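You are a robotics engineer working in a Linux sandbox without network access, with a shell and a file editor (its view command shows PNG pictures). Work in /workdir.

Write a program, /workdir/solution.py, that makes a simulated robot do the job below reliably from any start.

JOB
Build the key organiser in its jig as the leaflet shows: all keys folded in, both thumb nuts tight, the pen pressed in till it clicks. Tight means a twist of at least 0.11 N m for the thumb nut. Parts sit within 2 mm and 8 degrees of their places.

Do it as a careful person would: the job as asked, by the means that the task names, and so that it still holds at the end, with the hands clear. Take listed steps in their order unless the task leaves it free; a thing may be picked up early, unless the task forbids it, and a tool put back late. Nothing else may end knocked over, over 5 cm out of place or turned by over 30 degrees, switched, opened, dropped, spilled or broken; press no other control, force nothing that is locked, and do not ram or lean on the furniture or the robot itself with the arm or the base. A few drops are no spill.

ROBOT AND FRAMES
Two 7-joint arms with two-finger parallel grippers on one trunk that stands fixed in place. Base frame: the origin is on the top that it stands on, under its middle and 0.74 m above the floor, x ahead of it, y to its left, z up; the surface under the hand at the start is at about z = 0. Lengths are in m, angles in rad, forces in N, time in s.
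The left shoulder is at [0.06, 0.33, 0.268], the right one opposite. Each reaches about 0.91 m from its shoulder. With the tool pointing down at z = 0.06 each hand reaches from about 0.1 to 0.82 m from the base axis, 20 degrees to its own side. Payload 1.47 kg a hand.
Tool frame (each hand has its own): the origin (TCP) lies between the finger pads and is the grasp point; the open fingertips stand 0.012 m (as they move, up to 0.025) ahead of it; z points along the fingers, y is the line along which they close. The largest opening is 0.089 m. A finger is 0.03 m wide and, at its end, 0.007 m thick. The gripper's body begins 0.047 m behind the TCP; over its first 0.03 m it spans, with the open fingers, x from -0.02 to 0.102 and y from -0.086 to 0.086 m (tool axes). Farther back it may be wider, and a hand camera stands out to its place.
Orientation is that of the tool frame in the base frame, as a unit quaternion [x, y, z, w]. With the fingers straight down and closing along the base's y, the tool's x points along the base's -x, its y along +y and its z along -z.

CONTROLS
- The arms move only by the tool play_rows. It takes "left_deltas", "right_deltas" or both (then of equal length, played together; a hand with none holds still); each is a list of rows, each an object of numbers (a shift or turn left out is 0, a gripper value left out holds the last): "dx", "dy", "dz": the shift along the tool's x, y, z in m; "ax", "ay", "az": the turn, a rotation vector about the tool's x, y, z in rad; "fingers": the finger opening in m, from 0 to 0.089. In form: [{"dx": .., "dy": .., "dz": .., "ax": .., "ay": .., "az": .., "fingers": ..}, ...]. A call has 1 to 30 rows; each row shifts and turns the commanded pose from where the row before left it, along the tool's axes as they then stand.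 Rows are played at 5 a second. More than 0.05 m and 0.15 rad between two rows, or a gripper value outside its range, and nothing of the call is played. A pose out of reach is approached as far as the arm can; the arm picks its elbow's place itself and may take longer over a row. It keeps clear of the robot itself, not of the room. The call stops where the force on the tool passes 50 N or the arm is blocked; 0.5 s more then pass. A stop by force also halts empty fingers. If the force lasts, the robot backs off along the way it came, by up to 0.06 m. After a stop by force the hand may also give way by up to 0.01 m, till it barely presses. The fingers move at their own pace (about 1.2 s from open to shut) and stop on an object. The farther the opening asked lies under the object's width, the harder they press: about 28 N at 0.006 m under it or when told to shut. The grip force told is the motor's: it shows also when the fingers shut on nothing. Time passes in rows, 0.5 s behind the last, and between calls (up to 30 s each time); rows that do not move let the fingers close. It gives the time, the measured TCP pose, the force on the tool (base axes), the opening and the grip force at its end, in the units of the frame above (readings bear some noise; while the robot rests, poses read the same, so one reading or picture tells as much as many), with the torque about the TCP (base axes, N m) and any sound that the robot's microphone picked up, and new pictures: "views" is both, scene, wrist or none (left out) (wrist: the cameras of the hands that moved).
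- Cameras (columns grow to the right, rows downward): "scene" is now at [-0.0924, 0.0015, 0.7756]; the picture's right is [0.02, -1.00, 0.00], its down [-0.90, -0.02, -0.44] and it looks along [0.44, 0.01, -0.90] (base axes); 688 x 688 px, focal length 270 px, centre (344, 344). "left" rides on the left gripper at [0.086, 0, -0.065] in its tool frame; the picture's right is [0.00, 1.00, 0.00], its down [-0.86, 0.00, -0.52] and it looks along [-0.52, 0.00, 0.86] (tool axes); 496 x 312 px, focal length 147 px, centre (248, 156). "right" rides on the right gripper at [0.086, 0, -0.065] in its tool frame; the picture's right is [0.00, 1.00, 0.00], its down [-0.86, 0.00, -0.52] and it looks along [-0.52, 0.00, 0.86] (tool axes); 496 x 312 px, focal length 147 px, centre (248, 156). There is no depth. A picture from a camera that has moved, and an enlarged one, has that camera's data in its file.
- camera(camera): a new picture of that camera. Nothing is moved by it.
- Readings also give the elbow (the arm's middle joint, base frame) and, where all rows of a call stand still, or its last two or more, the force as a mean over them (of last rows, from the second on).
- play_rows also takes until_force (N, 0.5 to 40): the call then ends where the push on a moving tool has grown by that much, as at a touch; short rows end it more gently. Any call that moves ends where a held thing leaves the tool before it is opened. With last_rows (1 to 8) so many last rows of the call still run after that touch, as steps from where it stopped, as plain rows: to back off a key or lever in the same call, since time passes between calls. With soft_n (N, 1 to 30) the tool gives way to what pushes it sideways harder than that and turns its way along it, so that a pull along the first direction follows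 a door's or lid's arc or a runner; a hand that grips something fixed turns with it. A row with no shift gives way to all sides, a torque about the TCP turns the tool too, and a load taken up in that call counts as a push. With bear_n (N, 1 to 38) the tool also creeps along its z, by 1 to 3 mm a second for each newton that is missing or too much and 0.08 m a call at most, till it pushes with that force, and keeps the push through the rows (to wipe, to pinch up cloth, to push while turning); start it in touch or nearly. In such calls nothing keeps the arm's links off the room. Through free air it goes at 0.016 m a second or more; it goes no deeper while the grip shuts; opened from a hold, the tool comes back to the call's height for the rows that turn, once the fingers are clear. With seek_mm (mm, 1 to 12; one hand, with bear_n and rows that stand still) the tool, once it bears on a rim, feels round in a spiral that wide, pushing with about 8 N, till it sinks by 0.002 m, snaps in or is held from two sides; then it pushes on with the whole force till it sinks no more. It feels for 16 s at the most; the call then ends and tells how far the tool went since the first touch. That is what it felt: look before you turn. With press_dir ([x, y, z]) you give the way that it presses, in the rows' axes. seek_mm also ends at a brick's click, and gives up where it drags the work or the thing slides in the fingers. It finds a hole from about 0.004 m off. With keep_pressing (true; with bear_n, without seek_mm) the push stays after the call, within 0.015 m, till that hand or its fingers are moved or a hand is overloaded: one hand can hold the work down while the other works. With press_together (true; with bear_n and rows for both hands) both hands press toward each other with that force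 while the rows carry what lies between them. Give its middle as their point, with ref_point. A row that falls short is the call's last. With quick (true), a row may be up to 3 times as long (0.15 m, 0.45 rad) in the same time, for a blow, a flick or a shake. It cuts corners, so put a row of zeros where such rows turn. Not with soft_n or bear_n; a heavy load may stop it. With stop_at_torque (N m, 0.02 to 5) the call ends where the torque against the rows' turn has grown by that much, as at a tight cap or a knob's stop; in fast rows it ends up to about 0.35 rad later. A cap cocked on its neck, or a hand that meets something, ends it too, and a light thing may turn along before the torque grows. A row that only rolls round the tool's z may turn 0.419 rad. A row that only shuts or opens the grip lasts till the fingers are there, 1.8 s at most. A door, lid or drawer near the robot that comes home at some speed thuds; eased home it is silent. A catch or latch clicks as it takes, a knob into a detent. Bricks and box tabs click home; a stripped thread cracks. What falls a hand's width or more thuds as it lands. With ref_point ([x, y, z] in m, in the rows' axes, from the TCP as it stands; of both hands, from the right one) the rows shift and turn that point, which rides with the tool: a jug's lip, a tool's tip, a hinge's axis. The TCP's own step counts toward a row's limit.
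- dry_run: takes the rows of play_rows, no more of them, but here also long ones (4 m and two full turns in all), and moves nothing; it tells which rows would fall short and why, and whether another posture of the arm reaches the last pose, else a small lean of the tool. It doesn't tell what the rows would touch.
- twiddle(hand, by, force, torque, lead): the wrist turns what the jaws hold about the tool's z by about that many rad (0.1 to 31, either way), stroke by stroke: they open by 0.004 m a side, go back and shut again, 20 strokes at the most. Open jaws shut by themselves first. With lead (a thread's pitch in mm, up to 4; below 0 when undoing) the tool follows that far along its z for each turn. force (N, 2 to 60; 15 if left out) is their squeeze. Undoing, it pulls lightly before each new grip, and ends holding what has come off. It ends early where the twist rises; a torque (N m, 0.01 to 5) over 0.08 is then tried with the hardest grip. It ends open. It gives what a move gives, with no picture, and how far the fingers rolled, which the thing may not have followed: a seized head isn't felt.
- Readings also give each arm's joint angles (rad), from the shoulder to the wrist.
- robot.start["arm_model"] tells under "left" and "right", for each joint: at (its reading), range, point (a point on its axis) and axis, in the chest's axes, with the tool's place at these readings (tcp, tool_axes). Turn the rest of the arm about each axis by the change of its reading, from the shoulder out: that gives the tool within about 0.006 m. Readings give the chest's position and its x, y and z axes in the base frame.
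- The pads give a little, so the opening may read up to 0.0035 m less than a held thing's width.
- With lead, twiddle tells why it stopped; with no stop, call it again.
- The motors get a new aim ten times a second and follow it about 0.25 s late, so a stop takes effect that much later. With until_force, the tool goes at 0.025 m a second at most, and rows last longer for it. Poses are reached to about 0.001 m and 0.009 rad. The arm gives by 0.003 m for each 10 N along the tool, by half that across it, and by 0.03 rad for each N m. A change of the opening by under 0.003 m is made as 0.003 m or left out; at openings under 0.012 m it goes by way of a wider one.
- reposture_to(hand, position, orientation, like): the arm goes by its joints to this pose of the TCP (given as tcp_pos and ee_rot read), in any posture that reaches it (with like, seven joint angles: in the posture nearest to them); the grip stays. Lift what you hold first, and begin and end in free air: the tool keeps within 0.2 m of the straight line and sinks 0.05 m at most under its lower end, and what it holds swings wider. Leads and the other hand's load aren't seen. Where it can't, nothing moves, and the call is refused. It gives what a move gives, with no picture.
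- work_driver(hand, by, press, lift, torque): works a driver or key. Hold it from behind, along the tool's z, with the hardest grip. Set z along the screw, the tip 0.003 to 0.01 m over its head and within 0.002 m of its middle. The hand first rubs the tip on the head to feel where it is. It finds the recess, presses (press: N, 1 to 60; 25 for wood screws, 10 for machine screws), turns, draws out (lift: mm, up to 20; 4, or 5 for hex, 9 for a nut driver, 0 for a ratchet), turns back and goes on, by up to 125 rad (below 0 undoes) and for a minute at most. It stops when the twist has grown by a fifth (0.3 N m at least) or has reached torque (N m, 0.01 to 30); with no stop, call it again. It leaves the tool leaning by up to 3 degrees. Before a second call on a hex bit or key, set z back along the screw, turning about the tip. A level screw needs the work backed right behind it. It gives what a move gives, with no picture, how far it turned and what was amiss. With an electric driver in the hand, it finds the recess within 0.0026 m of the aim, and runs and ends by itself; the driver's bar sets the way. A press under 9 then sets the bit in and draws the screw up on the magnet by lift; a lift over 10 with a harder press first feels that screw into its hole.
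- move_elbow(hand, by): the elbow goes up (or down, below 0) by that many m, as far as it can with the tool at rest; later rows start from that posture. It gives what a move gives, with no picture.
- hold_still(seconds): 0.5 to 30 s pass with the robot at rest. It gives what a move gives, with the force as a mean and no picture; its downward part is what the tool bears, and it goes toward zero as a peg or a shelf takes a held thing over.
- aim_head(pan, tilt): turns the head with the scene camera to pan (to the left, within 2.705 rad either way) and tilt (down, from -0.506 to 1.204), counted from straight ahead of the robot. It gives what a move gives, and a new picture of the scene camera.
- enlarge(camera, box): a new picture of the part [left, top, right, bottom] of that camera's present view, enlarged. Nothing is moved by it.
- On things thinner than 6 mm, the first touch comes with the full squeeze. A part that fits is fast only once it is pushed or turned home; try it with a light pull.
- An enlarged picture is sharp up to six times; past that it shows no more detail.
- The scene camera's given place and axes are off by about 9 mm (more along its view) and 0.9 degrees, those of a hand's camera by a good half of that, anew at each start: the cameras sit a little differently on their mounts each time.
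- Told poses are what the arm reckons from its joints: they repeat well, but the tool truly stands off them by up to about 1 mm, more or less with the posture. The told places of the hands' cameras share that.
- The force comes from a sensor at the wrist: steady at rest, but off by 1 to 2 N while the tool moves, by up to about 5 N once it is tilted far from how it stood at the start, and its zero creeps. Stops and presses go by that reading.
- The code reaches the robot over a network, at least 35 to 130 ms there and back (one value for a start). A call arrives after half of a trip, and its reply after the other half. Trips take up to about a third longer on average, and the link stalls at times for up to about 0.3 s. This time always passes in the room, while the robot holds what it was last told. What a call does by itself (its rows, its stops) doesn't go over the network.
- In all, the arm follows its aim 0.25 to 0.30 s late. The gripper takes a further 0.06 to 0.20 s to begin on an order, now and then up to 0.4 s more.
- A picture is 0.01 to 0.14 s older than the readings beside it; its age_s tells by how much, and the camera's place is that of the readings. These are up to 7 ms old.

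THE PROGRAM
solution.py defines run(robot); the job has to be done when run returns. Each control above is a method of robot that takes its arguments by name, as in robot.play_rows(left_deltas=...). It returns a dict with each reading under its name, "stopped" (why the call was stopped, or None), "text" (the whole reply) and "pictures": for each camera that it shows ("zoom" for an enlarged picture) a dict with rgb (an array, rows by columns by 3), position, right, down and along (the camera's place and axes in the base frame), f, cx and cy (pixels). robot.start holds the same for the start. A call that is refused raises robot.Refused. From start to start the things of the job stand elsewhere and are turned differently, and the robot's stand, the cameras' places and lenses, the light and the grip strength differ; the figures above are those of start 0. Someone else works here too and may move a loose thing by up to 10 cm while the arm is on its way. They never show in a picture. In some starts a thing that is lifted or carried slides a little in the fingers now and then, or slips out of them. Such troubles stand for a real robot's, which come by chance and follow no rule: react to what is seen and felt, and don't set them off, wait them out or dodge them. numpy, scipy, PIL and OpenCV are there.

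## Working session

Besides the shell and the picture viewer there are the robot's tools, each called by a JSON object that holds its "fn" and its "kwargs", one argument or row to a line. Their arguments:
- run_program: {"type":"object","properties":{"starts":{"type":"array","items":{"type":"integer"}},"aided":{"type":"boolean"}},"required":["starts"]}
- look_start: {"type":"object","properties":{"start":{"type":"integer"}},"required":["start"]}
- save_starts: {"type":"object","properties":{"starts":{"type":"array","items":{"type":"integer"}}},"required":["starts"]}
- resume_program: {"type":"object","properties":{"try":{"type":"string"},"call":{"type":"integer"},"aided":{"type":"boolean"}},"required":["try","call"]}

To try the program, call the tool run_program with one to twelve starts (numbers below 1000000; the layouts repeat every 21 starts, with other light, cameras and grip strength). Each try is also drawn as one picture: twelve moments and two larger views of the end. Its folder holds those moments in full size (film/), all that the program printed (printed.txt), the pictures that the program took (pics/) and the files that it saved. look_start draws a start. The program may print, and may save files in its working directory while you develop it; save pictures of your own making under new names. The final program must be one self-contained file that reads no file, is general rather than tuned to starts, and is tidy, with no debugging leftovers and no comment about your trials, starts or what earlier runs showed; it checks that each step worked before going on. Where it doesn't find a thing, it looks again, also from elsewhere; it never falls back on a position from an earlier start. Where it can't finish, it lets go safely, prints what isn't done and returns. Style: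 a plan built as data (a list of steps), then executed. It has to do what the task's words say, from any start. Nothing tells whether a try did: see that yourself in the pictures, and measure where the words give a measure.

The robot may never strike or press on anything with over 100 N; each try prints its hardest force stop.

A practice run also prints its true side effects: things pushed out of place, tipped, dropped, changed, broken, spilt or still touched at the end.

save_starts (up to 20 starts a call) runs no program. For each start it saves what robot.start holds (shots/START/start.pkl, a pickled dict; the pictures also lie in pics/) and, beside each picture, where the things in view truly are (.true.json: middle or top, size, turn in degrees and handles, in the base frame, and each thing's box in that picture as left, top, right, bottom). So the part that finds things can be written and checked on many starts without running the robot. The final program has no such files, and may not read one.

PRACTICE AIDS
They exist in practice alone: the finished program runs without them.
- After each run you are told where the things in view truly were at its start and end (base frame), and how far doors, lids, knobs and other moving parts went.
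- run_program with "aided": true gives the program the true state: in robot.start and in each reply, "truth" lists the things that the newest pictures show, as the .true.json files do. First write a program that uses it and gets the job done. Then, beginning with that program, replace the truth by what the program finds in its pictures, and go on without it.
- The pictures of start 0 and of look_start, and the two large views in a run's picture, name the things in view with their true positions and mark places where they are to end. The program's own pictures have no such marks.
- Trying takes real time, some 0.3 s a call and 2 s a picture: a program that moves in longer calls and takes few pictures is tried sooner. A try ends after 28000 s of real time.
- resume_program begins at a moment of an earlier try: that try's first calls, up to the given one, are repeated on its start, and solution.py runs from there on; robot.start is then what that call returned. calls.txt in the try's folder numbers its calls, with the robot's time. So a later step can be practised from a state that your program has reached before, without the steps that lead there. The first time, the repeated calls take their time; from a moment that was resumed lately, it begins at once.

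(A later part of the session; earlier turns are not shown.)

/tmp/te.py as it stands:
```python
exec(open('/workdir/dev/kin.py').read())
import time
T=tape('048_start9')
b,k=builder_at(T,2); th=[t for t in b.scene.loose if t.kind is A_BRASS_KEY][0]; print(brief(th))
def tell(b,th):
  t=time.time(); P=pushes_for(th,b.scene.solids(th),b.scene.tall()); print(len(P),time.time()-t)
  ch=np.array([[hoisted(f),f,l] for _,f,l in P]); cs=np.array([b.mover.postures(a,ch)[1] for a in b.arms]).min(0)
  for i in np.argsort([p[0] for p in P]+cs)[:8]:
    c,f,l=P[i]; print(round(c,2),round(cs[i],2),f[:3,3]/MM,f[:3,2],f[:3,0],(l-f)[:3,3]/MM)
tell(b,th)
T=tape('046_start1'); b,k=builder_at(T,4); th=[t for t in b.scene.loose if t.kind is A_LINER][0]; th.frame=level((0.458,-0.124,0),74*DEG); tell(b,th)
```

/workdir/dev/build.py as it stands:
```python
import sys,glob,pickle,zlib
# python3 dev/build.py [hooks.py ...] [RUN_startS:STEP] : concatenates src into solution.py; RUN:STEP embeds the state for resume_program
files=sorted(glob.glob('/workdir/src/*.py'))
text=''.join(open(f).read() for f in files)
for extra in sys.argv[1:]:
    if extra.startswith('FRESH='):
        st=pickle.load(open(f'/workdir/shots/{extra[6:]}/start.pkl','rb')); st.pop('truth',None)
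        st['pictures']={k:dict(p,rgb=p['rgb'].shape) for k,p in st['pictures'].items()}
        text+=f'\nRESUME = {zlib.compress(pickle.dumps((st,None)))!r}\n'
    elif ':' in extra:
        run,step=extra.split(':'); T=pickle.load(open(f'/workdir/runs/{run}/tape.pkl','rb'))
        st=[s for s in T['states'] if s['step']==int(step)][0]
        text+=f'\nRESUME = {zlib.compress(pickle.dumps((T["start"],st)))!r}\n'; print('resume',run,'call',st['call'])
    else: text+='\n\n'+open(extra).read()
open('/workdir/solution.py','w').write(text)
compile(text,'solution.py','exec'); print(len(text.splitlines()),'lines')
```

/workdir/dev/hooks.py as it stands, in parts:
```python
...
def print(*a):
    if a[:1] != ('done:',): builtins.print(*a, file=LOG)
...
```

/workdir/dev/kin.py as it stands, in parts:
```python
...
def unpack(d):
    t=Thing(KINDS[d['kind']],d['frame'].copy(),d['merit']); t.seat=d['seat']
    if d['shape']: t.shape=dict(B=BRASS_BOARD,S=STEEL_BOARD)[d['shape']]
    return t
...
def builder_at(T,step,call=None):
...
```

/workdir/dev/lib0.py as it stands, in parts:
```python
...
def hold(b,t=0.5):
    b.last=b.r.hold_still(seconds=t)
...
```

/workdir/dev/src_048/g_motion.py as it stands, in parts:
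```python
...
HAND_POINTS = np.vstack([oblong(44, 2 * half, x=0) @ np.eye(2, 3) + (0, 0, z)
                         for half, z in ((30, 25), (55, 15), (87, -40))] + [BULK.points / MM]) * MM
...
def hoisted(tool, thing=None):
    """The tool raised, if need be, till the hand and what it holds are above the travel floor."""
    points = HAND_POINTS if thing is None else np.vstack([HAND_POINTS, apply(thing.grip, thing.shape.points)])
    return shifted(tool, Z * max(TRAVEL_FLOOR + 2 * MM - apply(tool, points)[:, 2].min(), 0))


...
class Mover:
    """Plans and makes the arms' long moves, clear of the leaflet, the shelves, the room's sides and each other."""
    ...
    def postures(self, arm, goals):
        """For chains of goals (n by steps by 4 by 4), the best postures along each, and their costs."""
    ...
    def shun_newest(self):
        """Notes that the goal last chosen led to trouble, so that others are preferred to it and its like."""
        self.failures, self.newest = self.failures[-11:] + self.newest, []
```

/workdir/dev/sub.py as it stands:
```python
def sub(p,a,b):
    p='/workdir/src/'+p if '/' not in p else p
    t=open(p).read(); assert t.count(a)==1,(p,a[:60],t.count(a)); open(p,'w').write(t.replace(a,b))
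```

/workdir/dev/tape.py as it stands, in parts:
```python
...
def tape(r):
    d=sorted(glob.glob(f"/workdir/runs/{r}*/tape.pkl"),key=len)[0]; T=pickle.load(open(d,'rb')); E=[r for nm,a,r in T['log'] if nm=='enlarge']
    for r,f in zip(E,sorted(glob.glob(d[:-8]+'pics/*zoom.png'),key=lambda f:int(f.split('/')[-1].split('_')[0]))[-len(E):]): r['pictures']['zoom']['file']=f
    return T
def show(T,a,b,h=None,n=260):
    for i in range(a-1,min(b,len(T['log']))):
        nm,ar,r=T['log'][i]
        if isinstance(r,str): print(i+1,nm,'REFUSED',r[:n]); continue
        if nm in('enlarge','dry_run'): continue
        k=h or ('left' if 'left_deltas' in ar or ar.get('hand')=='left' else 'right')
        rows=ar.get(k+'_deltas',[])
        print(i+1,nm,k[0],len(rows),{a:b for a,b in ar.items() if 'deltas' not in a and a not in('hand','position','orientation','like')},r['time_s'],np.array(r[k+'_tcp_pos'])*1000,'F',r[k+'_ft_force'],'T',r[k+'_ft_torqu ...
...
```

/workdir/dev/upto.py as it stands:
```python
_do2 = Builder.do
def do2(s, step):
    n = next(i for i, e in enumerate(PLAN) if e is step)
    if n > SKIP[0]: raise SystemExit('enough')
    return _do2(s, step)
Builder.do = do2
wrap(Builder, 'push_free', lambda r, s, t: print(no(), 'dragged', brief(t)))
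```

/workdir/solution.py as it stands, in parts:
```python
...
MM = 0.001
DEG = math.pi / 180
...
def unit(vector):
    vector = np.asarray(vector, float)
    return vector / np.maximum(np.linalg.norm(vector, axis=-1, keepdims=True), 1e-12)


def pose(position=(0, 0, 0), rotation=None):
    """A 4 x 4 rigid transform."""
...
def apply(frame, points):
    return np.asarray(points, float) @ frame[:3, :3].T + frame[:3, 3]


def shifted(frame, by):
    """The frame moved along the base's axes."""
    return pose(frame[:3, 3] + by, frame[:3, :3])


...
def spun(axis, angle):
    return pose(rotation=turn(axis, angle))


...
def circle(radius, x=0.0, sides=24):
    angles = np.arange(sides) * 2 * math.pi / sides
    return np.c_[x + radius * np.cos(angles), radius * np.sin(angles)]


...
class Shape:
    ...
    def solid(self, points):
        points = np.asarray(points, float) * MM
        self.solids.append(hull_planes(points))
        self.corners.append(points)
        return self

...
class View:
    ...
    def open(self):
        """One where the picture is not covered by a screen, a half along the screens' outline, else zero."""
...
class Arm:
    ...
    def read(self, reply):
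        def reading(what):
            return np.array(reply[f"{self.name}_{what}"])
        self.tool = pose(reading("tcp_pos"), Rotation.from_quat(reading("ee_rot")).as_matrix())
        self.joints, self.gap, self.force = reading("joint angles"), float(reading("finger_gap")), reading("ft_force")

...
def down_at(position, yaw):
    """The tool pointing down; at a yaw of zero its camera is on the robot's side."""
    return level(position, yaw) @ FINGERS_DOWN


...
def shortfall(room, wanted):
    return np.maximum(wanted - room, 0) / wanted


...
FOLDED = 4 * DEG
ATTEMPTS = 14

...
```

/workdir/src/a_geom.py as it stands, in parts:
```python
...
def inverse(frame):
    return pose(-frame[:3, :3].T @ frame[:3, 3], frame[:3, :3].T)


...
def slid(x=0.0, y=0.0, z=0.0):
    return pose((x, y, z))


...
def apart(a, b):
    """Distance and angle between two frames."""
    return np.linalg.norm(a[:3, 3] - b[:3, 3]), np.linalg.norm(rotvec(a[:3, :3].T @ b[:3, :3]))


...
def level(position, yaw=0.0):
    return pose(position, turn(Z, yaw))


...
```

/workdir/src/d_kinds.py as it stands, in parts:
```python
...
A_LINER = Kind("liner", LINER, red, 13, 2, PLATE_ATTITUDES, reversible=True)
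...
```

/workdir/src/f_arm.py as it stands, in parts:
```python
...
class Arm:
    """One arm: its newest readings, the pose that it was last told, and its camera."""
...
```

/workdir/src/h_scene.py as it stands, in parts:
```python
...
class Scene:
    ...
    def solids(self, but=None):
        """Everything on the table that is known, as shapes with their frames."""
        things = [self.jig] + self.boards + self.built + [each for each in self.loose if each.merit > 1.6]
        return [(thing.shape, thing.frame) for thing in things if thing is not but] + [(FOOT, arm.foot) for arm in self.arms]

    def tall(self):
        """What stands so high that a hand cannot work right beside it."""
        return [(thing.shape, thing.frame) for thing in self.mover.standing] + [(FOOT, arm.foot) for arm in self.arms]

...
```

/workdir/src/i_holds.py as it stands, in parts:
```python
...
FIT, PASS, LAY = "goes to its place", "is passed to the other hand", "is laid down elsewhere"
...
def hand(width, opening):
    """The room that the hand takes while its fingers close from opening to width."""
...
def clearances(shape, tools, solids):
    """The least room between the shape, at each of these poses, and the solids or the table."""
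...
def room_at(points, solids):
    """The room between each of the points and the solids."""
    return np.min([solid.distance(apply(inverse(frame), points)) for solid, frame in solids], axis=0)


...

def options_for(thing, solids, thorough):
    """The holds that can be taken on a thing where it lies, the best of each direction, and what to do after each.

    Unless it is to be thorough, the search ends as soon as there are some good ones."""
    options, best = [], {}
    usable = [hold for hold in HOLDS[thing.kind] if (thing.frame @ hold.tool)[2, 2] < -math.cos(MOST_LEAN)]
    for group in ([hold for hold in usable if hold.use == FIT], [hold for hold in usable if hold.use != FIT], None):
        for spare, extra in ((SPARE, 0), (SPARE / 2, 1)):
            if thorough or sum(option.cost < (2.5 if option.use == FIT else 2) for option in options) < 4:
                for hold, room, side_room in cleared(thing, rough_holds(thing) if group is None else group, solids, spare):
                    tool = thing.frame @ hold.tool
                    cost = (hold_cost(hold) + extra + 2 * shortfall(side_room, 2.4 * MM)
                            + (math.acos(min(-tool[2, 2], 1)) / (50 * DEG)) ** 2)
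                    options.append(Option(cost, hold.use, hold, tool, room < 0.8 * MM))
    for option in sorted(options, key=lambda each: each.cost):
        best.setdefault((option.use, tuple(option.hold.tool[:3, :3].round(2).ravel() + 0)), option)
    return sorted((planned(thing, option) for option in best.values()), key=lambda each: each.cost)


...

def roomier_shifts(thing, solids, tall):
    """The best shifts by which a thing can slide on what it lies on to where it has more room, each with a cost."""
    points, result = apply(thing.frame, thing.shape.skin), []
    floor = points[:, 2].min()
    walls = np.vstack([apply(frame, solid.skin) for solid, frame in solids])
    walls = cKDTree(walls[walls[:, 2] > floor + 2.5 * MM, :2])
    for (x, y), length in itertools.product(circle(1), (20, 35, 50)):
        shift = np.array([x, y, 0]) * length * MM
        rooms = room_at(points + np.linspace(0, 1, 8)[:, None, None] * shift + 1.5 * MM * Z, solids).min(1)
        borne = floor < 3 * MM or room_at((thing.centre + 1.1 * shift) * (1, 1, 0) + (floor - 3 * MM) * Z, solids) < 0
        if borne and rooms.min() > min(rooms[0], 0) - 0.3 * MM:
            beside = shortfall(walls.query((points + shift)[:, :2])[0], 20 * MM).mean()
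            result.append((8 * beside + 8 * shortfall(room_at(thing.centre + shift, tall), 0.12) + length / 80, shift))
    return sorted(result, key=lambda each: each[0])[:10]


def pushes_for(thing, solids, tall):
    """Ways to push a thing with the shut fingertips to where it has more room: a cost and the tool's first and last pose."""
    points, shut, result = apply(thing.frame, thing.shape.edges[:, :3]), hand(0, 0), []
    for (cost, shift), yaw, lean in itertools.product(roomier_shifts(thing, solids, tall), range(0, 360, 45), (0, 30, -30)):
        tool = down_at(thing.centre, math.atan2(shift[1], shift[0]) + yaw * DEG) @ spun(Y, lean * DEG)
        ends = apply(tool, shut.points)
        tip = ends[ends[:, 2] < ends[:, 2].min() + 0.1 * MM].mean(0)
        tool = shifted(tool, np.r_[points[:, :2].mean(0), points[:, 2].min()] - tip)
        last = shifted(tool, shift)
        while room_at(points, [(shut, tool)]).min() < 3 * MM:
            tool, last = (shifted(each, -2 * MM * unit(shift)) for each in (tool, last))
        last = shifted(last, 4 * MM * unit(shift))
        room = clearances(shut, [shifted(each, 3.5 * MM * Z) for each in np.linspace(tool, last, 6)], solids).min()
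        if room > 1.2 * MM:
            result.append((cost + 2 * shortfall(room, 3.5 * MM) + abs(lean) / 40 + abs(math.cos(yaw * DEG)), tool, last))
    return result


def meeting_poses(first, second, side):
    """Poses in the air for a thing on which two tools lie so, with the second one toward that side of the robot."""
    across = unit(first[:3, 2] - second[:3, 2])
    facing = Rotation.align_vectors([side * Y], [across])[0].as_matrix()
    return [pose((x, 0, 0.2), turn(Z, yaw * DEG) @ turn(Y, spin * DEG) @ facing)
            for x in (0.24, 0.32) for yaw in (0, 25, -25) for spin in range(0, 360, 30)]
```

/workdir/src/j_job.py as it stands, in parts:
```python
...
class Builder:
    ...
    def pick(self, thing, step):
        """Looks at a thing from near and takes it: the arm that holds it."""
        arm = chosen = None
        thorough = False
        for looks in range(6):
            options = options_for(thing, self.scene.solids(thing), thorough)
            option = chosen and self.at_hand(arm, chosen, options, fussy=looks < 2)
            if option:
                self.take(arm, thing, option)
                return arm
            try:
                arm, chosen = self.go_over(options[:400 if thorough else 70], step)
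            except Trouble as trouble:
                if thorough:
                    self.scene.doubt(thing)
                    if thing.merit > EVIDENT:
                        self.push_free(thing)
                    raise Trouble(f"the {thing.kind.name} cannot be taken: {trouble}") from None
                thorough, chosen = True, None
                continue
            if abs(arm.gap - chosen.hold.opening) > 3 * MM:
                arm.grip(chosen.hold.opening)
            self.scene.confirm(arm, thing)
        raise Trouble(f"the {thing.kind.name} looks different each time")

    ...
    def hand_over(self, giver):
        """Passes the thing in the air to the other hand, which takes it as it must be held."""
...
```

```bash
cd /workdir; export OMP_NUM_THREADS=1; python3 - <<'E'
t=open('src/i_holds.py').read()
a=t.index('def roomier_shifts'); b=t.index('def meeting_poses')
t=t[:a]+'''def roomier_shifts(thing, solids, tall):
    """The best shifts by which a thing can slide on what it lies on to where it has more room, each with a cost."""
    points, result = apply(thing.frame, thing.shape.skin), []
    floor, walls = points[:, 2].min(), np.vstack([apply(frame, solid.skin) for solid, frame in solids])
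    walls = cKDTree(walls[walls[:, 2] > floor + 2.5 * MM, :2])

    def crowding(shift):
        beside = shortfall(walls.query((points + shift)[:, :2])[0], 20 * MM).mean()
        return 8 * (beside + shortfall(room_at(thing.centre + shift, tall), 0.12))

    for (x, y), length in itertools.product(circle(1), (20, 35, 50)):
        shift = np.array([x, y, 0]) * length * MM
        rooms = room_at(points + np.linspace(0, 1, 8)[:, None, None] * shift + 1.5 * MM * Z, solids).min(1)
        borne = floor < 3 * MM or room_at((thing.centre + 1.1 * shift) * (1, 1, 0) + (floor - 3 * MM) * Z, solids) < 0
        if borne and rooms.min() > min(rooms[0], 0) - 0.3 * MM and crowding(shift) < crowding(0) - 0.3:
            result.append((crowding(shift) + length / 80, shift))
    return sorted(result, key=lambda each: each[0])[:16]


def pushes_for(thing, solids, tall):
    """Ways to push a thing with the shut fingertips to where it has more room: a cost and the tool's first and last pose."""
    points, shut, result = apply(thing.frame, thing.shape.edges[:, :3]), hand(0, 0), []
    for (cost, shift), yaw, lean in itertools.product(roomier_shifts(thing, solids, tall), range(0, 360, 45), (0, 30, -30)):
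        way, tool = unit(shift), down_at(thing.centre, math.atan2(shift[1], shift[0]) + yaw * DEG) @ spun(Y, lean * DEG)
        ends = apply(tool, shut.points)
        tip = ends[ends[:, 2] < ends[:, 2].min() + 0.1 * MM].mean(0)
        tool = shifted(tool, np.r_[points[:, :2].mean(0), points[:, 2].min()] - tip - 0.1 * way)
        for _ in range(12):
            tool = shifted(tool, way * (room_at(points, [(shut, tool)]).min() - 3 * MM))
        last = shifted(tool, shift + 3 * MM * way)
        room = clearances(shut, [shifted(each, 3.5 * MM * Z) for each in np.linspace(tool, last, 6)], solids).min()
        if room > 1.2 * MM:
            result.append((cost + 2 * shortfall(room, 3.5 * MM) + abs(lean) / 40 + abs(math.cos(yaw * DEG)), tool, last))
    return result


'''+t[b:]
open('src/i_holds.py','w').write(t)
E
python3 /tmp/te.py; python3 dev/build.py dev/hooks.py dev/upto.py 048_start9:2; sed -i 's/ATTEMPTS = 14/ATTEMPTS = 4/' solution.py
```

```text
brass k 2.48 [261, 361, 10] t0 y-70
54 1.743788719177246
2.77 0.03 [269.863 324.436  36.778] [-0.483 -0.129 -0.866] [ 0.837  0.224 -0.5  ] [-13.717  51.194   0.   ]
3.7 0.03 [269.863 324.436  36.778] [-0.483 -0.129 -0.866] [ 0.837  0.224 -0.5  ] [-9.835 36.705  0.   ]
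3.92 0.03 [259.109 397.956  36.778] [-0.5    0.    -0.866] [ 0.866 -0.    -0.5  ] [  0. -23.   0.]
3.99 0.03 [259.109 397.956  36.778] [-0.5    0.    -0.866] [ 0.866 -0.    -0.5  ] [  0. -38.   0.]
4.57 0.03 [259.109 397.956  36.778] [-0.5    0.    -0.866] [ 0.866 -0.    -0.5  ] [  0. -53.   0.]
4.92 0.05 [259.634 398.302  36.778] [-0.    -0.5   -0.866] [ 0.     0.866 -0.5  ] [  0. -23.   0.]
4.92 0.07 [259.634 395.382  36.778] [ 0.     0.5   -0.866] [0.    0.866 0.5  ] [  0. -23.   0.]
4.99 0.05 [259.634 398.302  36.778] [-0.    -0.5   -0.866] [ 0.     0.866 -0.5  ] [  0. -38.   0.]
175 2.1775834560394287
7.25 0.29 [442.003 -64.297  24.027] [ 0.  0. -1.] [-0.966 -0.259 -0.   ] [  9.835 -36.705   0.   ]
7.34 0.29 [442.003 -64.297  24.027] [ 0.  0. -1.] [-0.966 -0.259 -0.   ] [  5.953 -22.216   0.   ]
7.66 0.11 [458.    -55.929  24.027] [ 0. -0. -1.] [-1.  0. -0.] [  0. -53.   0.]
7.9 0.01 [435.878 -85.683  24.027] [ 0. -0. -1.] [-0.966  0.259 -0.   ] [ 11.5   -19.919   0.   ]
7.9 0.13 [430.786 -96.786  24.027] [ 0. -0. -1.] [-1.  0. -0.] [ 16.263 -16.263   0.   ]
8.0 0.15 [444.872 -72.977  27.49 ] [ 0.483  0.129 -0.866] [0.837 0.224 0.5  ] [  9.835 -36.705   0.   ]
8.09 0.12 [444.872 -72.977  27.49 ] [ 0.483  0.129 -0.866] [-0.837 -0.224 -0.5  ] [  5.953 -22.216   0.   ]
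8.01 0.22 [ 427.952 -106.652   24.027] [ 0.  0. -1.] [-0.966 -0.259 -0.   ] [ 19.919 -11.5     0.   ]
resume 048_start9 call 302
2648 lines
```

{"fn": "resume_program", "kwargs": {
  "try": "048_start9",
  "call": 302,
  "aided": true
}}

```text
start 9: the program ran to its end; ended at 538 s after 72 calls; force stops 0; side effects: none; picture: runs/050_start9/film.png
truly, at the start (base frame, m): key jig middle [0.222, 0.005, 0.009], turned 61.0 degrees; post scale middle [0.291, 0.412, 0.029], turned -89.0 degrees; brass door key middle [0.276, 0.364, 0.018], turned -89.0 degrees; brass door key middle [0.231, 0.364, 0.017], turned -89.0 degrees; steel door key middle [0.264, -0.19, 0.017], turned -84.0 degrees; steel door key middle [0.219, -0.195, 0.017], turned -84.0 degrees; liner plate middle [0.326, 0.337, 0.017], turned -89.0 degrees; spacer ring middle [0.277, 0.288, 0.018], turned -89.0 degrees; spacer ring middle [0.232, 0.288, 0.018], turned -89.0 degrees; pen scale middle [0.367, -0.208, 0.02], turned -84.0 degrees; thumb nut middle [0.421, -0.217, 0.006], turned 83.0 degrees; thumb nut middle [0.303, -0.283, 0.014], turned 49.0 degrees; mini pen middle [0.394, -0.299, 0.006], turned 179.0 degrees; key organiser leaflet middle [0.539, 0.058, 0.133], turned -87.0 degrees; key organiser parts board middle [0.297, -0.215, 0.008], turned -84.0 degrees; key organiser parts board middle [0.306, 0.337, 0.009], turned -89.0 degrees
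truly, at the end (base frame, m): key jig middle [0.222, 0.005, 0.009], turned 61.0 degrees; post scale middle [0.222, 0.004, 0.029], turned -119.0 degrees; brass door key middle [0.206, -0.023, 0.021], turned 61.0 degrees; brass door key middle [0.236, 0.033, 0.021], turned -122.0 degrees; steel door key middle [0.264, -0.19, 0.017], turned -84.0 degrees; steel door key middle [0.219, -0.195, 0.017], turned -84.0 degrees; liner plate middle [0.329, 0.336, 0.017], turned -90.0 degrees; spacer ring middle [0.277, 0.289, 0.018], turned -90.0 degrees; spacer ring middle [0.25, 0.287, 0.01], turned 50.0 degrees; pen scale middle [0.367, -0.208, 0.02], turned -84.0 degrees; thumb nut middle [0.421, -0.217, 0.006], turned 83.0 degrees; thumb nut middle [0.303, -0.283, 0.014], turned 49.0 degrees; mini pen middle [0.394, -0.299, 0.006], turned 179.0 degrees; key organiser parts board middle [0.297, -0.215, 0.008], turned -84.0 degrees; key organiser leaflet middle [0.539, 0.058, 0.133], turned -87.0 degrees; key organiser parts board middle [0.307, 0.337, 0.009], turned -90.0 degrees
END
```

```bash
cd /workdir; export OMP_NUM_THREADS=1; cut -c1-200 runs/050_start9/log.txt | sed -n 1,30p; python3 - <<'E'
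exec(open('/workdir/dev/kin.py').read())
T=tape('050_start9'); show(T,9,20,n=70)
E
python3 dev/build.py dev/hooks.py dev/upto.py 046_start1:4; sed -i 's/ATTEMPTS = 14/ATTEMPTS = 8/' solution.py
```

```text
STEP 2
 #2 over right fit cost 3.5 w55 lean15 floor [ 1.34  0.92  0.03  1.1  -0.29  1.01  1.15]
 #8 confirm right brass k 2.63 [261, 360, 9] t0 -70 err [ 0.14 -1.04 -0.3 ] t0 y-71.0
 #18 dragged brass k 2.63 [261, 360, 9] t0
the brass key cannot be taken: there is no room for the fingers
 #26 stock ['liner 2.46 [328, 336, 17] t0', 'spacer  2.43 [250, 286, 10] t0', 'spacer  2.40 [277, 289, 19] t0', 'brass k 2.20 [245, 406, 10] t0']
 #30 over right fit cost 2.0 w22 lean26 floor [1.26 0.93 0.01 1.15 0.41 0.76 2.19]
 #37 confirm right brass k 2.66 [246, 406, 9] t0 -68 err [ 1.07 -0.42 -0.19] t0 y-68.0
 #41 closed gap 22.1 bite 1.6 grip-plan [ 1.51 -0.09  0.02]
  #45 reposture_to refused: it found no way there; nothing moved
 #62 held [ 0.27  0.11  0.1  -1.63  0.15 -1.66] 0.72 gap 22.1 err [-0.22  0.4  -0.13] t1 y63.0
 #62 jig True [-0.06 -0.24 -0.47  0.2   0.06 -0.19] z-0.2 sup 0.72 posts [-1.   -0.14] 0.1
 #64 lowered to 0.1 of 25.2 F [-0.5 -0.2  1.2] off [0.26 0.69] t=533.9 err [0.4  0.66 0.13] t0 y61.0
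 #72 jig True [ 0.07  0.02 -0.01 -0.05 -0.    0.02] z-0.2 sup 0.78 posts [-0.8  -0.13] 0.0
 #72 lies True [0.75 0.75 0.75] [-0.46  0.14  0.03  0.2  -0.18  0.32]
 #72 seated True err [0.99 0.33 0.21] t0 y61.0
Traceback (most recent call last):
  File "solution.py", line 2629, in run
    try: _run(TAPE)
         ~~~~^^^^^^
  File "solution.py", line 2497, in run
    while left and builder.do(left[0]):
                   ~~~~~~~~~~^^^^^^^^^
  File "solution.py", line 2643, in do2
    if n > SKIP[0]: raise SystemExit('enough')
                    ^^^^^^^^^^^^^^^^^^^^^^^^^^
SystemExit: enough

rss 497 calls 72 cpu 24 time 538.1
9 reposture_to r 0 {} 462.9 [277.1 289.4 138.7] F [0.1, 0.1, 0.1] T [-0.04, 0.04, 0.01] g 67.2 
10 reposture_to r 0 {} 464.8 [ 446.7 -226.6  250.3] F [0.3, 0.4, 0.3] T [-0.05, 0.04, 0.0] g 67.2 
11 reposture_to l 0 {} 467.8 [270.7 323.1  99.8] F [-0.7, 0.8, 0.7] T [-0.05, -0.13, 0.12] g 31.9 
13 play_rows l 1 {} 469.2 [270.5 324.2  99.8] F [-0.8, 0.6, 0.7] T [-0.02, -0.15, 0.1] g 0.0 
14 play_rows l 2 {} 470.2 [270.4 323.8  46.9] F [-0.9, 0.5, 1.0] T [-0.02, -0.18, 0.11] g 0.0 
15 play_rows l 6 {'until_force': 2} 472.0 [270.6 324.1  36.7] F [-0.4, 0.6, 1.2] T [-0.04, -0.15, 0.11] g 0.0 stopped in row 6 (left hand): the force on the tool changed by as much
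16 play_rows l 1 {} 472.8 [270.5 324.1  36.7] F [-0.8, 0.5, 1.2] T [-0.03, -0.19, 0.1] g 0.0 
17 play_rows l 18 {'until_force': 4} 477.0 [256.6 374.3  36.6] F [-0.5, 0.5, 0.7] T [-0.03, -0.09, 0.1] g 0.0 
18 play_rows l 3 {} 478.1 [255.6 373.8  99.6] F [-0.9, 0.2, 0.7] T [0.01, -0.14, 0.09] g 0.0 
19 reposture_to l 0 {} 479.8 [271.  359.8 234.9] F [0.0, 0.5, 0.4] T [-0.07, 0.0, 0.01] g 0.0 
20 hold_still r 0 {'seconds': 0.5} 480.8 [ 446.5 -226.7  250.3] F [0.0, 0.1, 0.5] T [-0.03, 0.02, 0.0] g 67.2 
resume 046_start1 call 210
2648 lines
```

{"fn": "resume_program", "kwargs": {
  "try": "046_start1",
  "call": 323,
  "aided": true
}}

```text
start 1: the program ran to its end; ended at 850 s after 183 calls; force stops 0; side effects: none; picture: runs/051_start1/film.png
truly, at the start (base frame, m): key jig middle [0.39, -0.212, 0.009], turned -97.0 degrees; post scale middle [0.354, 0.142, 0.023], turned 146.0 degrees; brass door key middle [0.325, 0.081, 0.017], turned -101.0 degrees; brass door key middle [0.28, 0.09, 0.017], turned -101.0 degrees; steel door key middle [0.32, -0.423, 0.017], turned -88.0 degrees; steel door key middle [0.275, -0.424, 0.017], turned -88.0 degrees; liner plate middle [0.368, 0.044, 0.017], turned -101.0 degrees; spacer ring middle [0.31, 0.007, 0.018], turned -101.0 degrees; spacer ring middle [0.266, 0.015, 0.018], turned -101.0 degrees; pen scale middle [0.42, -0.448, 0.02], turned -88.0 degrees; thumb nut middle [0.254, -0.372, 0.014], turned -93.0 degrees; mini pen middle [0.254, -0.555, 0.003], turned 0.0 degrees; key organiser leaflet middle [0.586, -0.209, 0.133], turned -91.0 degrees; key organiser parts board middle [0.349, 0.048, 0.009], turned -101.0 degrees
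truly, at the end (base frame, m): key jig middle [0.39, -0.212, 0.009], turned -97.0 degrees; post scale middle [0.39, -0.212, 0.029], turned 83.0 degrees; brass door key middle [0.386, -0.242, 0.021], turned 83.0 degrees; brass door key middle [0.394, -0.18, 0.021], turned -96.0 degrees; steel door key middle [0.32, -0.423, 0.017], turned -88.0 degrees; steel door key middle [0.275, -0.424, 0.017], turned -88.0 degrees; liner plate middle [0.458, -0.115, 0.001], turned -70.0 degrees; pen scale middle [0.42, -0.448, 0.02], turned -88.0 degrees; thumb nut middle [0.254, -0.372, 0.014], turned -93.0 degrees; key organiser parts board middle [0.361, 0.07, 0.009], turned -60.0 degrees; key organiser leaflet middle [0.586, -0.209, 0.133], turned -91.0 degrees; key organiser parts board middle [0.35, -0.45, 0.008], turned -88.0 degrees
END NOT DONE: press the pen in till it clicks
```

```bash
cd /workdir; export OMP_NUM_THREADS=1; cut -c1-170 runs/051_start1/log.txt | sed -n 1,45p; python3 dev/pics_at.py 051_start1 20 60 100 180
```

```text
STEP 4
 #2 over right fit cost 1.5 w26 lean25 floor [0.7  0.49 0.   1.77 0.51 1.04 1.75]
the liner is not where it was seen
 #19 stock ['liner 2.56 [457, -116, 1] t0', 'spacer  2.38 [316, 68, 16] t44', 'spacer  2.31 [357, 58, 17] t90']
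the place is out of reach
 #27 stock ['liner 2.49 [457, -116, 1] t0']
the place is out of reach
 #36 stock ['liner 2.44 [457, -116, 2] t0']
 #40 over right lay cost 7.5 w28 lean0 floor [ 0.58  0.17  0.03  2.26 -0.01  0.71 -1.55]
 #48 confirm right liner 3.23 [457, -116, 1] t0 110 err [-0.91 -0.97 -0.06] t0 y-70.0
the place is out of reach
 #57 stock []
 #66 stock ['spacer  2.42 [316, 68, 16] t44', 'spacer  2.14 [357, 59, 18] t90', 'liner 1.37 [454, -99, 21] t19']
 #68 over right fit cost 0.8 w26 lean21  [ 0.73  0.01 -0.11  2.51 -0.63  0.46  2.46]
 #76 confirm right liner 3.18 [457, -116, 1] t0 110 err [-0.93 -0.58 -0.03] t0 y-70.0
the place is out of reach
 #85 stock []
 #94 stock ['spacer  2.41 [316, 68, 16] t44', 'spacer  2.20 [357, 58, 18] t90']
 #102 stock ['liner 1.92 [460, -126, 1] t0']
the liner cannot be taken: the place is out of reach
 #111 stock []
 #121 stock ['spacer  2.38 [316, 68, 16] t44', 'spacer  2.13 [357, 58, 18] t90']
 #130 stock ['liner 1.40 [448, -131, 30] t17']
 #134 over right lay cost 7.0 w29 lean0  [ 0.56  0.15  0.01  2.29 -0.01  0.71 -0.98]
the liner is not where it was seen
 #152 stock []
 #161 stock ['spacer  2.46 [316, 68, 16] t44', 'spacer  2.22 [357, 59, 18] t90']
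 #170 stock ['liner 1.42 [450, -126, 23] t14']
 #174 over right lay cost 7.3 w26 lean40  [ 0.89  0.46  0.02  1.87 -0.57  1.32 -0.64]
the liner is not where it was seen
NOT DONE: put the liner on the posts
NOT DONE: put a steel key on its post
NOT DONE: put a steel key on its post
NOT DONE: put a spacer ring on its post
NOT DONE: put a spacer ring on its post
NOT DONE: have both steel keys folded in
NOT DONE: put the pen scale on the posts, slot up
NOT DONE: screw a thumb nut on tight
NOT DONE: screw a thumb nut on tight
NOT DONE: press the pen in till it clicks
rss 349 calls 183 cpu 150 time 849.8
20 [ 0.456 -0.212  0.301] [ 0.    0.52 -0.86]
61 [ 0.458 -0.212  0.3  ] [-0.    0.52 -0.86]
100 [0.408 0.152 0.301] [-0.26 -0.45 -0.86]
180 [ 0.413 -0.021  0.157] [-0.01 -0.52 -0.85]
```

View /workdir/pics/m.png

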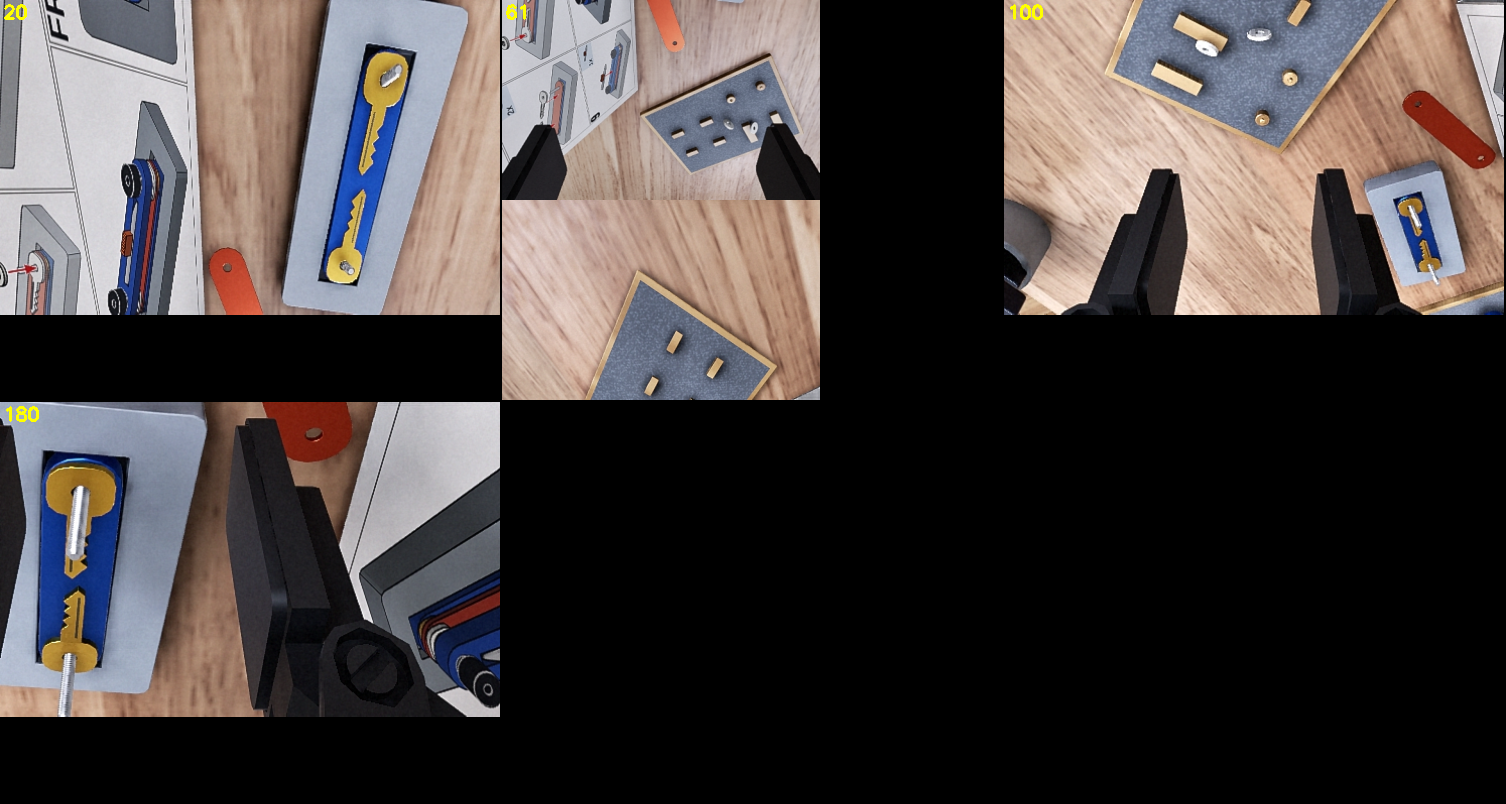

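```bash
cd /workdir; export OMP_NUM_THREADS=1; python3 - <<'E'
exec(open('/workdir/dev/sub.py').read())
sub('i_holds.py','def options_for(thing, solids, thorough):','def options_for(thing, solids, tall, thorough):')
sub('i_holds.py','''                            + (math.acos(min(-tool[2, 2], 1)) / (50 * DEG)) ** 2)
''','''                            + (math.acos(min(-tool[2, 2], 1)) / (50 * DEG)) ** 2
                            + 2 * shortfall(room_at(apply(tool, HAND_POINTS), tall).min(), 10 * MM))
''')
sub('j_job.py','options_for(thing, self.scene.solids(thing), thorough)','options_for(thing, self.scene.solids(thing), self.scene.tall(), thorough)')
E
cat > /tmp/te.py <<'E'
exec(open('/workdir/dev/kin.py').read())
import time
T=tape('046_start1'); b,k=builder_at(T,4); th=[t for t in b.scene.loose if t.kind is A_LINER][0]
for fr in (level((0.457,-0.116,0),110*DEG),level((0.458,-0.124,0),74*DEG)):
  th.frame=fr
  for thorough in (False,True):
    t=time.time(); O=options_for(th,b.scene.solids(th),b.scene.tall(),thorough)[:400]
    ch=np.array([[hoisted(o.tool @ slid(z=-40 * MM)), o.tool @ slid(z=-14 * MM), o.tool] for o in O]); cs=np.array([b.mover.postures(a,ch)[1] for a in b.arms]).min(0)
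    print(len(O),np.isfinite(cs).sum(),round(time.time()-t,1))
    for i in np.argsort([o.cost for o in O]+cs)[:4]: o=O[i]; print('  ',round(o.cost,1),round(cs[i],1),o.use,o.hold.width,o.tool[:3,3]/MM,o.tool[:3,2],room_at(apply(o.tool,HAND_POINTS),b.scene.tall()).min()/MM)
E
python3 /tmp/te.py
```

```text
8 0 2.7
   5.4 inf goes to its place 0.026000000000000002 [441.56  -73.58   27.867] [ 0.201 -0.552 -0.809] 3.476754456651021
   5.4 inf goes to its place 0.026000000000000002 [441.56  -73.58   27.867] [ 0.201 -0.552 -0.809] 3.476754456651021
   5.6 inf goes to its place 0.026000000000000002 [442.844 -77.106  27.911] [ 0.15  -0.412 -0.899] 1.2966514251644412
   5.6 inf goes to its place 0.026000000000000002 [442.844 -77.106  27.911] [ 0.15  -0.412 -0.899] 1.2966514251644412
8 0 2.3
   5.4 inf goes to its place 0.026000000000000002 [441.56  -73.58   27.867] [ 0.201 -0.552 -0.809] 3.476754456651021
   5.4 inf goes to its place 0.026000000000000002 [441.56  -73.58   27.867] [ 0.201 -0.552 -0.809] 3.476754456651021
   5.6 inf goes to its place 0.026000000000000002 [442.844 -77.106  27.911] [ 0.15  -0.412 -0.899] 1.2966514251644412
   5.6 inf goes to its place 0.026000000000000002 [442.844 -77.106  27.911] [ 0.15  -0.412 -0.899] 1.2966514251644412
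7 0 1.8
   7.6 inf goes to its place 0.026000000000000002 [ 458.168 -123.413   27.911] [ 0.121  0.421 -0.899] -12.159534231242844
   7.6 inf goes to its place 0.026000000000000002 [ 458.168 -123.413   27.911] [ 0.121  0.421 -0.899] -12.159534231242844
   7.8 inf goes to its place 0.026000000000000002 [ 457.134 -127.021   27.867] [ 0.162  0.565 -0.809] -12.055018263786799
   11.4 inf goes to its place 0.026000000000000002 [ 461.691 -111.129   27.911] [-0.121 -0.421 -0.899] -30.31151199435649
7 0 1.6
   7.6 inf goes to its place 0.026000000000000002 [ 458.168 -123.413   27.911] [ 0.121  0.421 -0.899] -12.159534231242844
   7.6 inf goes to its place 0.026000000000000002 [ 458.168 -123.413   27.911] [ 0.121  0.421 -0.899] -12.159534231242844
   7.8 inf goes to its place 0.026000000000000002 [ 457.134 -127.021   27.867] [ 0.162  0.565 -0.809] -12.055018263786799
   11.4 inf goes to its place 0.026000000000000002 [ 461.691 -111.129   27.911] [-0.121 -0.421 -0.899] -30.31151199435649
```

```bash
cd /workdir; sed -n '/STEP 13/,$p' runs/048_start1/log.txt | cut -c1-200; sed -n '/STEP 13/,$p' runs/048_start13/log.txt | cut -c1-200
```

```text
STEP 13
 #452 over right pass cost 4.2 w62 lean0 floor [-0.79 -0.36 -0.09  2.83 -0.04  0.66 -2.4 ]
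 #459 confirm right pen 3.24 [254, -555, 3] t90 0 err [ 0.11 -0.05 -0.07] t90 y0.0
 #463 closed gap 62.4 bite 1.4 grip-plan [ 0.8  -0.    0.43]
no clear way for the left arm
  #469 reposture_to refused: it found no way there; nothing moved
no clear way for the left arm
 #479 laid pen 3.24 [260, -120, 5] t65
 #481 over right pass cost 4.5 w62 lean15 floor [ 0.62 -0.41  0.03  2.87  0.43  0.69  1.37]
the pen is not where it was seen
 #495 stock ['pen 2.31 [259, -120, 4] t90']
 #498 over right pass cost 3.8 w62 lean10 floor [ 0.72 -0.41  0.    2.88  0.28  0.66 -1.58]
 #504 confirm right pen 3.20 [258, -119, 4] t90 -151 err [-1.63 -1.29  1.01] t90 y-151.0
 #508 closed gap 62.4 bite 2.4 grip-plan [0.22 0.05 0.78]
no clear way for the left arm
no clear way for the left arm
 #519 laid pen 3.20 [260, -120, 5] t62
 #521 over right pass cost 4.5 w62 lean38 floor [ 0.3  -0.27 -0.01  2.8   0.81  0.97 -2.39]
 #527 confirm right pen 3.40 [258, -117, 3] t90 -150 err [-1.98 -1.37  0.12] t90 y-150.0
 #531 closed gap 62.4 bite 1.7 grip-plan [-0.03  0.05  1.32]
no clear way for the left arm
  #535 reposture_to refused: it found no way there; nothing moved
 #549 closed gap 6.0 bite 3.5 grip-plan [-0.01 -0.1   0.18]
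 #552 handed over
 #562 held [ 0.21  0.58 -0.14  0.99  2.94 -0.44] 0.47 gap 6.0 err [-0.32 -0.27 -0.29] t2 y-97.0
 #562 jig True [ 0.97  0.84  0.31 -0.02 -0.03  0.02] z0.4 sup 0.76 posts [0.02 0.93] 0.21
 #564 lowered to 1.2 of 4.5 F [0.2 0.8 0.9] off [-0.13 -0.42] t=1095.2 err [-0.24 -0.59 -0.75] t3 y-97.0
  #565 play_rows stopped: stopped in row 2 (left hand): it sank and bears again, or is held from two sides; the commanded pose is now th
  #565 play_rows says ['the left tool went since the first touch: [-0.0007, 0.0017, -0.0031]', 'heard: snap']
 #565 bore 24 {'seek_mm': 3} [ 390.4 -211.6   63.1] [0.  1.3 1. ] err [-0.34 -0.53 -2.36] t0 y-97.0
rss 634 calls 569 cpu 206 time 1116.2
STEP 13
 #494 over right pass cost 3.3 w62 lean10 floor [ 0.14 -0.62 -0.03  2.98  0.14  0.9  -2.36]
 #501 confirm right pen 3.01 [277, -282, 12] t90 47 err [0.8  0.76 1.14] t90 y46.0
 #505 closed gap 62.3 bite 2.8 grip-plan [ 0.31 -0.04  1.45]
 #520 closed gap 6.1 bite 3.5 grip-plan [ 0.15  0.07 -0.06]
 #523 handed over
 #529 held [ 0.28 -0.09  0.82  0.09 -1.63 -0.21] 0.67 gap 6.1 err [-0.57  0.37  1.6 ] t2 y-173.0
 #529 jig True [ 0.1   0.01 -0.44 -0.01 -0.1  -0.05] z0.2 sup 0.82 posts [-0.14  0.76] 0.63
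 #531 lowered to 2.5 of 4.5 F [0.2 0.6 1.5] off [ 0.56 -0.48] t=1033.9 err [-0.66 -0.37  1.42] t0 y-173.0
  #532 play_rows says ['the left tool went since the first touch: [0.0018, 0.002, -0.0009]']
 #532 bore 24 {'seek_mm': 3} [292.9 115.   67.3] [-9.2 -4.7 10.4] err [ 0.04 -0.01  0.12] t1 y-172.0
 #537 jig True [ 0.08 -0.14  0.24  0.06  0.05  0.01] z0.4 sup 0.82 posts [-0.07  0.76] 0.49
 #537 lies True [0.58 0.57 0.59] [-0.91  0.49  0.38  0.67  0.86 -1.31]
 #537 seated True err [-1.11 -0.16 -0.99] t0 y-173.0
  #543 play_rows says ['heard: snap']
 #543 bore 24 {} [292.9 112.9  70.2] [-6.8  5.2 22.8] None
rss 510 calls 546 cpu 192 time 1065.6
```

```bash
cd /workdir; export OMP_NUM_THREADS=1; cat > /tmp/tg.py <<'E'
exec(open('/workdir/dev/kin.py').read())
T=tape('048_start1'); show(T,463,472,n=40)
b,k=builder_at(T,13,465); print(b.mover.sides,[a.joints for a in b.arms], b.arms[0].tool)
e=[e for e in T['views'] if e['call']<=459 and e['thing']][-1]
th=unpack(e['thing']); th.frame=[unpack(d) for d in e['loose'] if d['kind']=='pen'][0].frame
O=options_for(th,b.scene.solids(),b.scene.tall(),False)
r=T['log'][462][2]; tool=pose(r['right_tcp_pos'],Rotation.from_quat(r['right_ee_rot']).as_matrix())
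o=min(O,key=lambda o:apart(o.tool,tool)[1]); print(o.cost,o.use,apart(o.tool,tool))
g=b.arms[1]; th.hold=o.hold; th.grip=inverse(o.hold.tool); th.use=PASS; g.held=th; k.width=0.062
_way=Mover.way
def way(s,arm,end):
    try: r=_way(s,arm,end); print('way ok',arm.name,len(r),end); return r
    except Trouble:
        sm=np.linspace(arm.joints,end,12); print('no way',arm.name,arm.joints,end); print((s.rooms(arm,sm,beside=True)/MM).round().T); raise
Mover.way=way
def snap(*a): raise SystemExit('snap')
Arm.snap=snap
for _ in range(4):
    try: b.hand_over(g)
    except Trouble as x: print(x); b.mover.shun_newest()
    except SystemExit: print('got there'); break
E
python3 /tmp/tg.py
```

```text
463 play_rows r 3 {'bear_n': 4, 'press_dir': [0.0014124223142719676, -0.0014164235106296785, 0.9999979994018212]} 917.7 [ 253.8 -556.3   20.6] F [0.4, -1.2, 3.2] T [-0.05, 0.05, 0.01] g 62.4 
464 play_rows r 2 {} 918.7 [ 252.5 -555.2   30.8] F [0.1, 0.4, 0.1] T [-0.06, 0.01, -0.01] g 62.4 
465 play_rows r 3 {} 919.9 [ 252.5 -556.    92.2] F [0.0, 0.2, 0.0] T [-0.03, 0.0, 0.0] g 62.4 
466 reposture_to r 0 {} 921.8 [ 262.1 -441.2  108.6] F [-0.4, 0.1, 0.3] T [-0.04, -0.05, -0.03] g 62.4 
467 reposture_to r 0 {} 924.9 [310.5 -14.1 192.7] F [-0.1, 0.9, 1.7] T [-0.23, 0.09, -0.05] g 62.4 
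468 play_rows r 1 {} 925.6 [310.1 -15.  217.1] F [0.0, 1.1, 1.4] T [-0.17, 0.08, -0.06] g 62.4 
469 reposture_to REFUSED it found no way there; nothing moved
470 reposture_to r 0 {} 929.3 [263.8   7.4 218.2] F [-0.4, 0.7, 1.5] T [-0.23, 0.03, -0.07] g 62.4 
471 reposture_to r 0 {} 931.5 [239.    4.8 209.7] F [-0.7, 0.7, 1.3] T [-0.23, -0.03, -0.08] g 62.4 
472 reposture_to r 0 {} 933.8 [249.1 -14.7 206.9] F [-0.6, 0.4, 0.9] T [-0.17, -0.04, -0.09] g 62.4 
[np.float64(-0.7905158052117531), np.float64(0.387718347888344)] [array([-1.281, -0.595,  1.066,  2.201,  0.538,  1.302, -1.597]), array([-0.794, -0.349, -0.077,  2.827, -0.044,  0.665, -2.398])] [[ 0.416 -0.909 -0.002  0.46 ]
 [-0.909 -0.416 -0.003  0.33 ]
 [ 0.002  0.003 -1.     0.25 ]
 [ 0.     0.     0.     1.   ]]
12.038553412525975 is laid down elsewhere (np.float64(0.0011666110033350752), np.float64(0.003112977574301648))
way ok right 2 [ 0.347  0.361  0.     2.871  2.164  1.985 -2.04 ]
no way left [-1.281 -0.595  1.066  2.201  0.538  1.302 -1.597] [ 1.974  0.548  0.     2.781 -1.518  1.931 -0.188]
[[160. 137. 110.  85.  62.  34.   5. -14. -24. -36. -45. -58.]
 [ 64.  64.  76.  80.  92. 112. 135. 143. 149. 173. 210. 236.]
 [215. 181. 132.  93.  88.  28. -10.  33.  92.  82.  68.  54.]
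 [  7.   1. -12. -21. -25. -24. -18.  -8.   6.  22.  27.  10.]]
no clear way for the left arm
way ok right 1 [ 0.471 -0.378  0.     2.822  1.473  1.173  1.934]
no way left [-1.281 -0.595  1.066  2.201  0.538  1.302 -1.597] [ 0.838  0.443 -0.6    1.788  0.878  2.072  0.132]
[[160. 182. 199. 209. 209. 205. 199. 183. 166. 139. 109.  88.]
 [ 64.  55.  38.  33.  37.  28.  40.  55.  72.  73.  61.  58.]
 [215. 223. 233. 237. 226. 205. 182. 158. 132. 103.  74.  44.]
 [  7.   6.  -4. -12. -18. -22. -25. -25. -23. -19. -14.  -6.]]
no clear way for the left arm
way ok right 1 [ 0.619 -0.392  0.     2.692  1.326  0.741  1.841]
no way left [-1.281 -0.595  1.066  2.201  0.538  1.302 -1.597] [ 0.83   0.213 -0.6    1.842  0.788  1.776 -0.117]
[[160. 187. 207. 221. 228. 226. 220. 211. 199. 182. 166. 154.]
 [ 64.  54.  34.  23.  20.  25.  28.  28.  38.  49.  59.  69.]
 [215. 225. 235. 223. 206. 189. 170. 149. 125.  99.  72.  44.]
 [  7.   6.  -3. -11. -18. -22. -25. -25. -23. -20. -14.  -6.]]
no clear way for the left arm
way ok right 1 [0.338 0.184 0.    2.203 1.055 1.547 1.872]
no way left [-1.281 -0.595  1.066  2.201  0.538  1.302 -1.597] [ 1.07   0.473 -1.1    1.974  1.129  2.053  0.166]
[[160. 184. 199. 204. 200. 192. 181. 157. 139. 109.  91.  88.]
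 [ 64.  55.  42.  44.  42.  44.  60.  78.  90.  74.  69.  68.]
 [215. 222. 232. 214. 195. 176. 156. 134. 111.  89.  67.  44.]
 [  7.  -2. -16. -30. -38. -43. -42. -32. -20. -14.  -5.   5.]]
no clear way for the left arm
```

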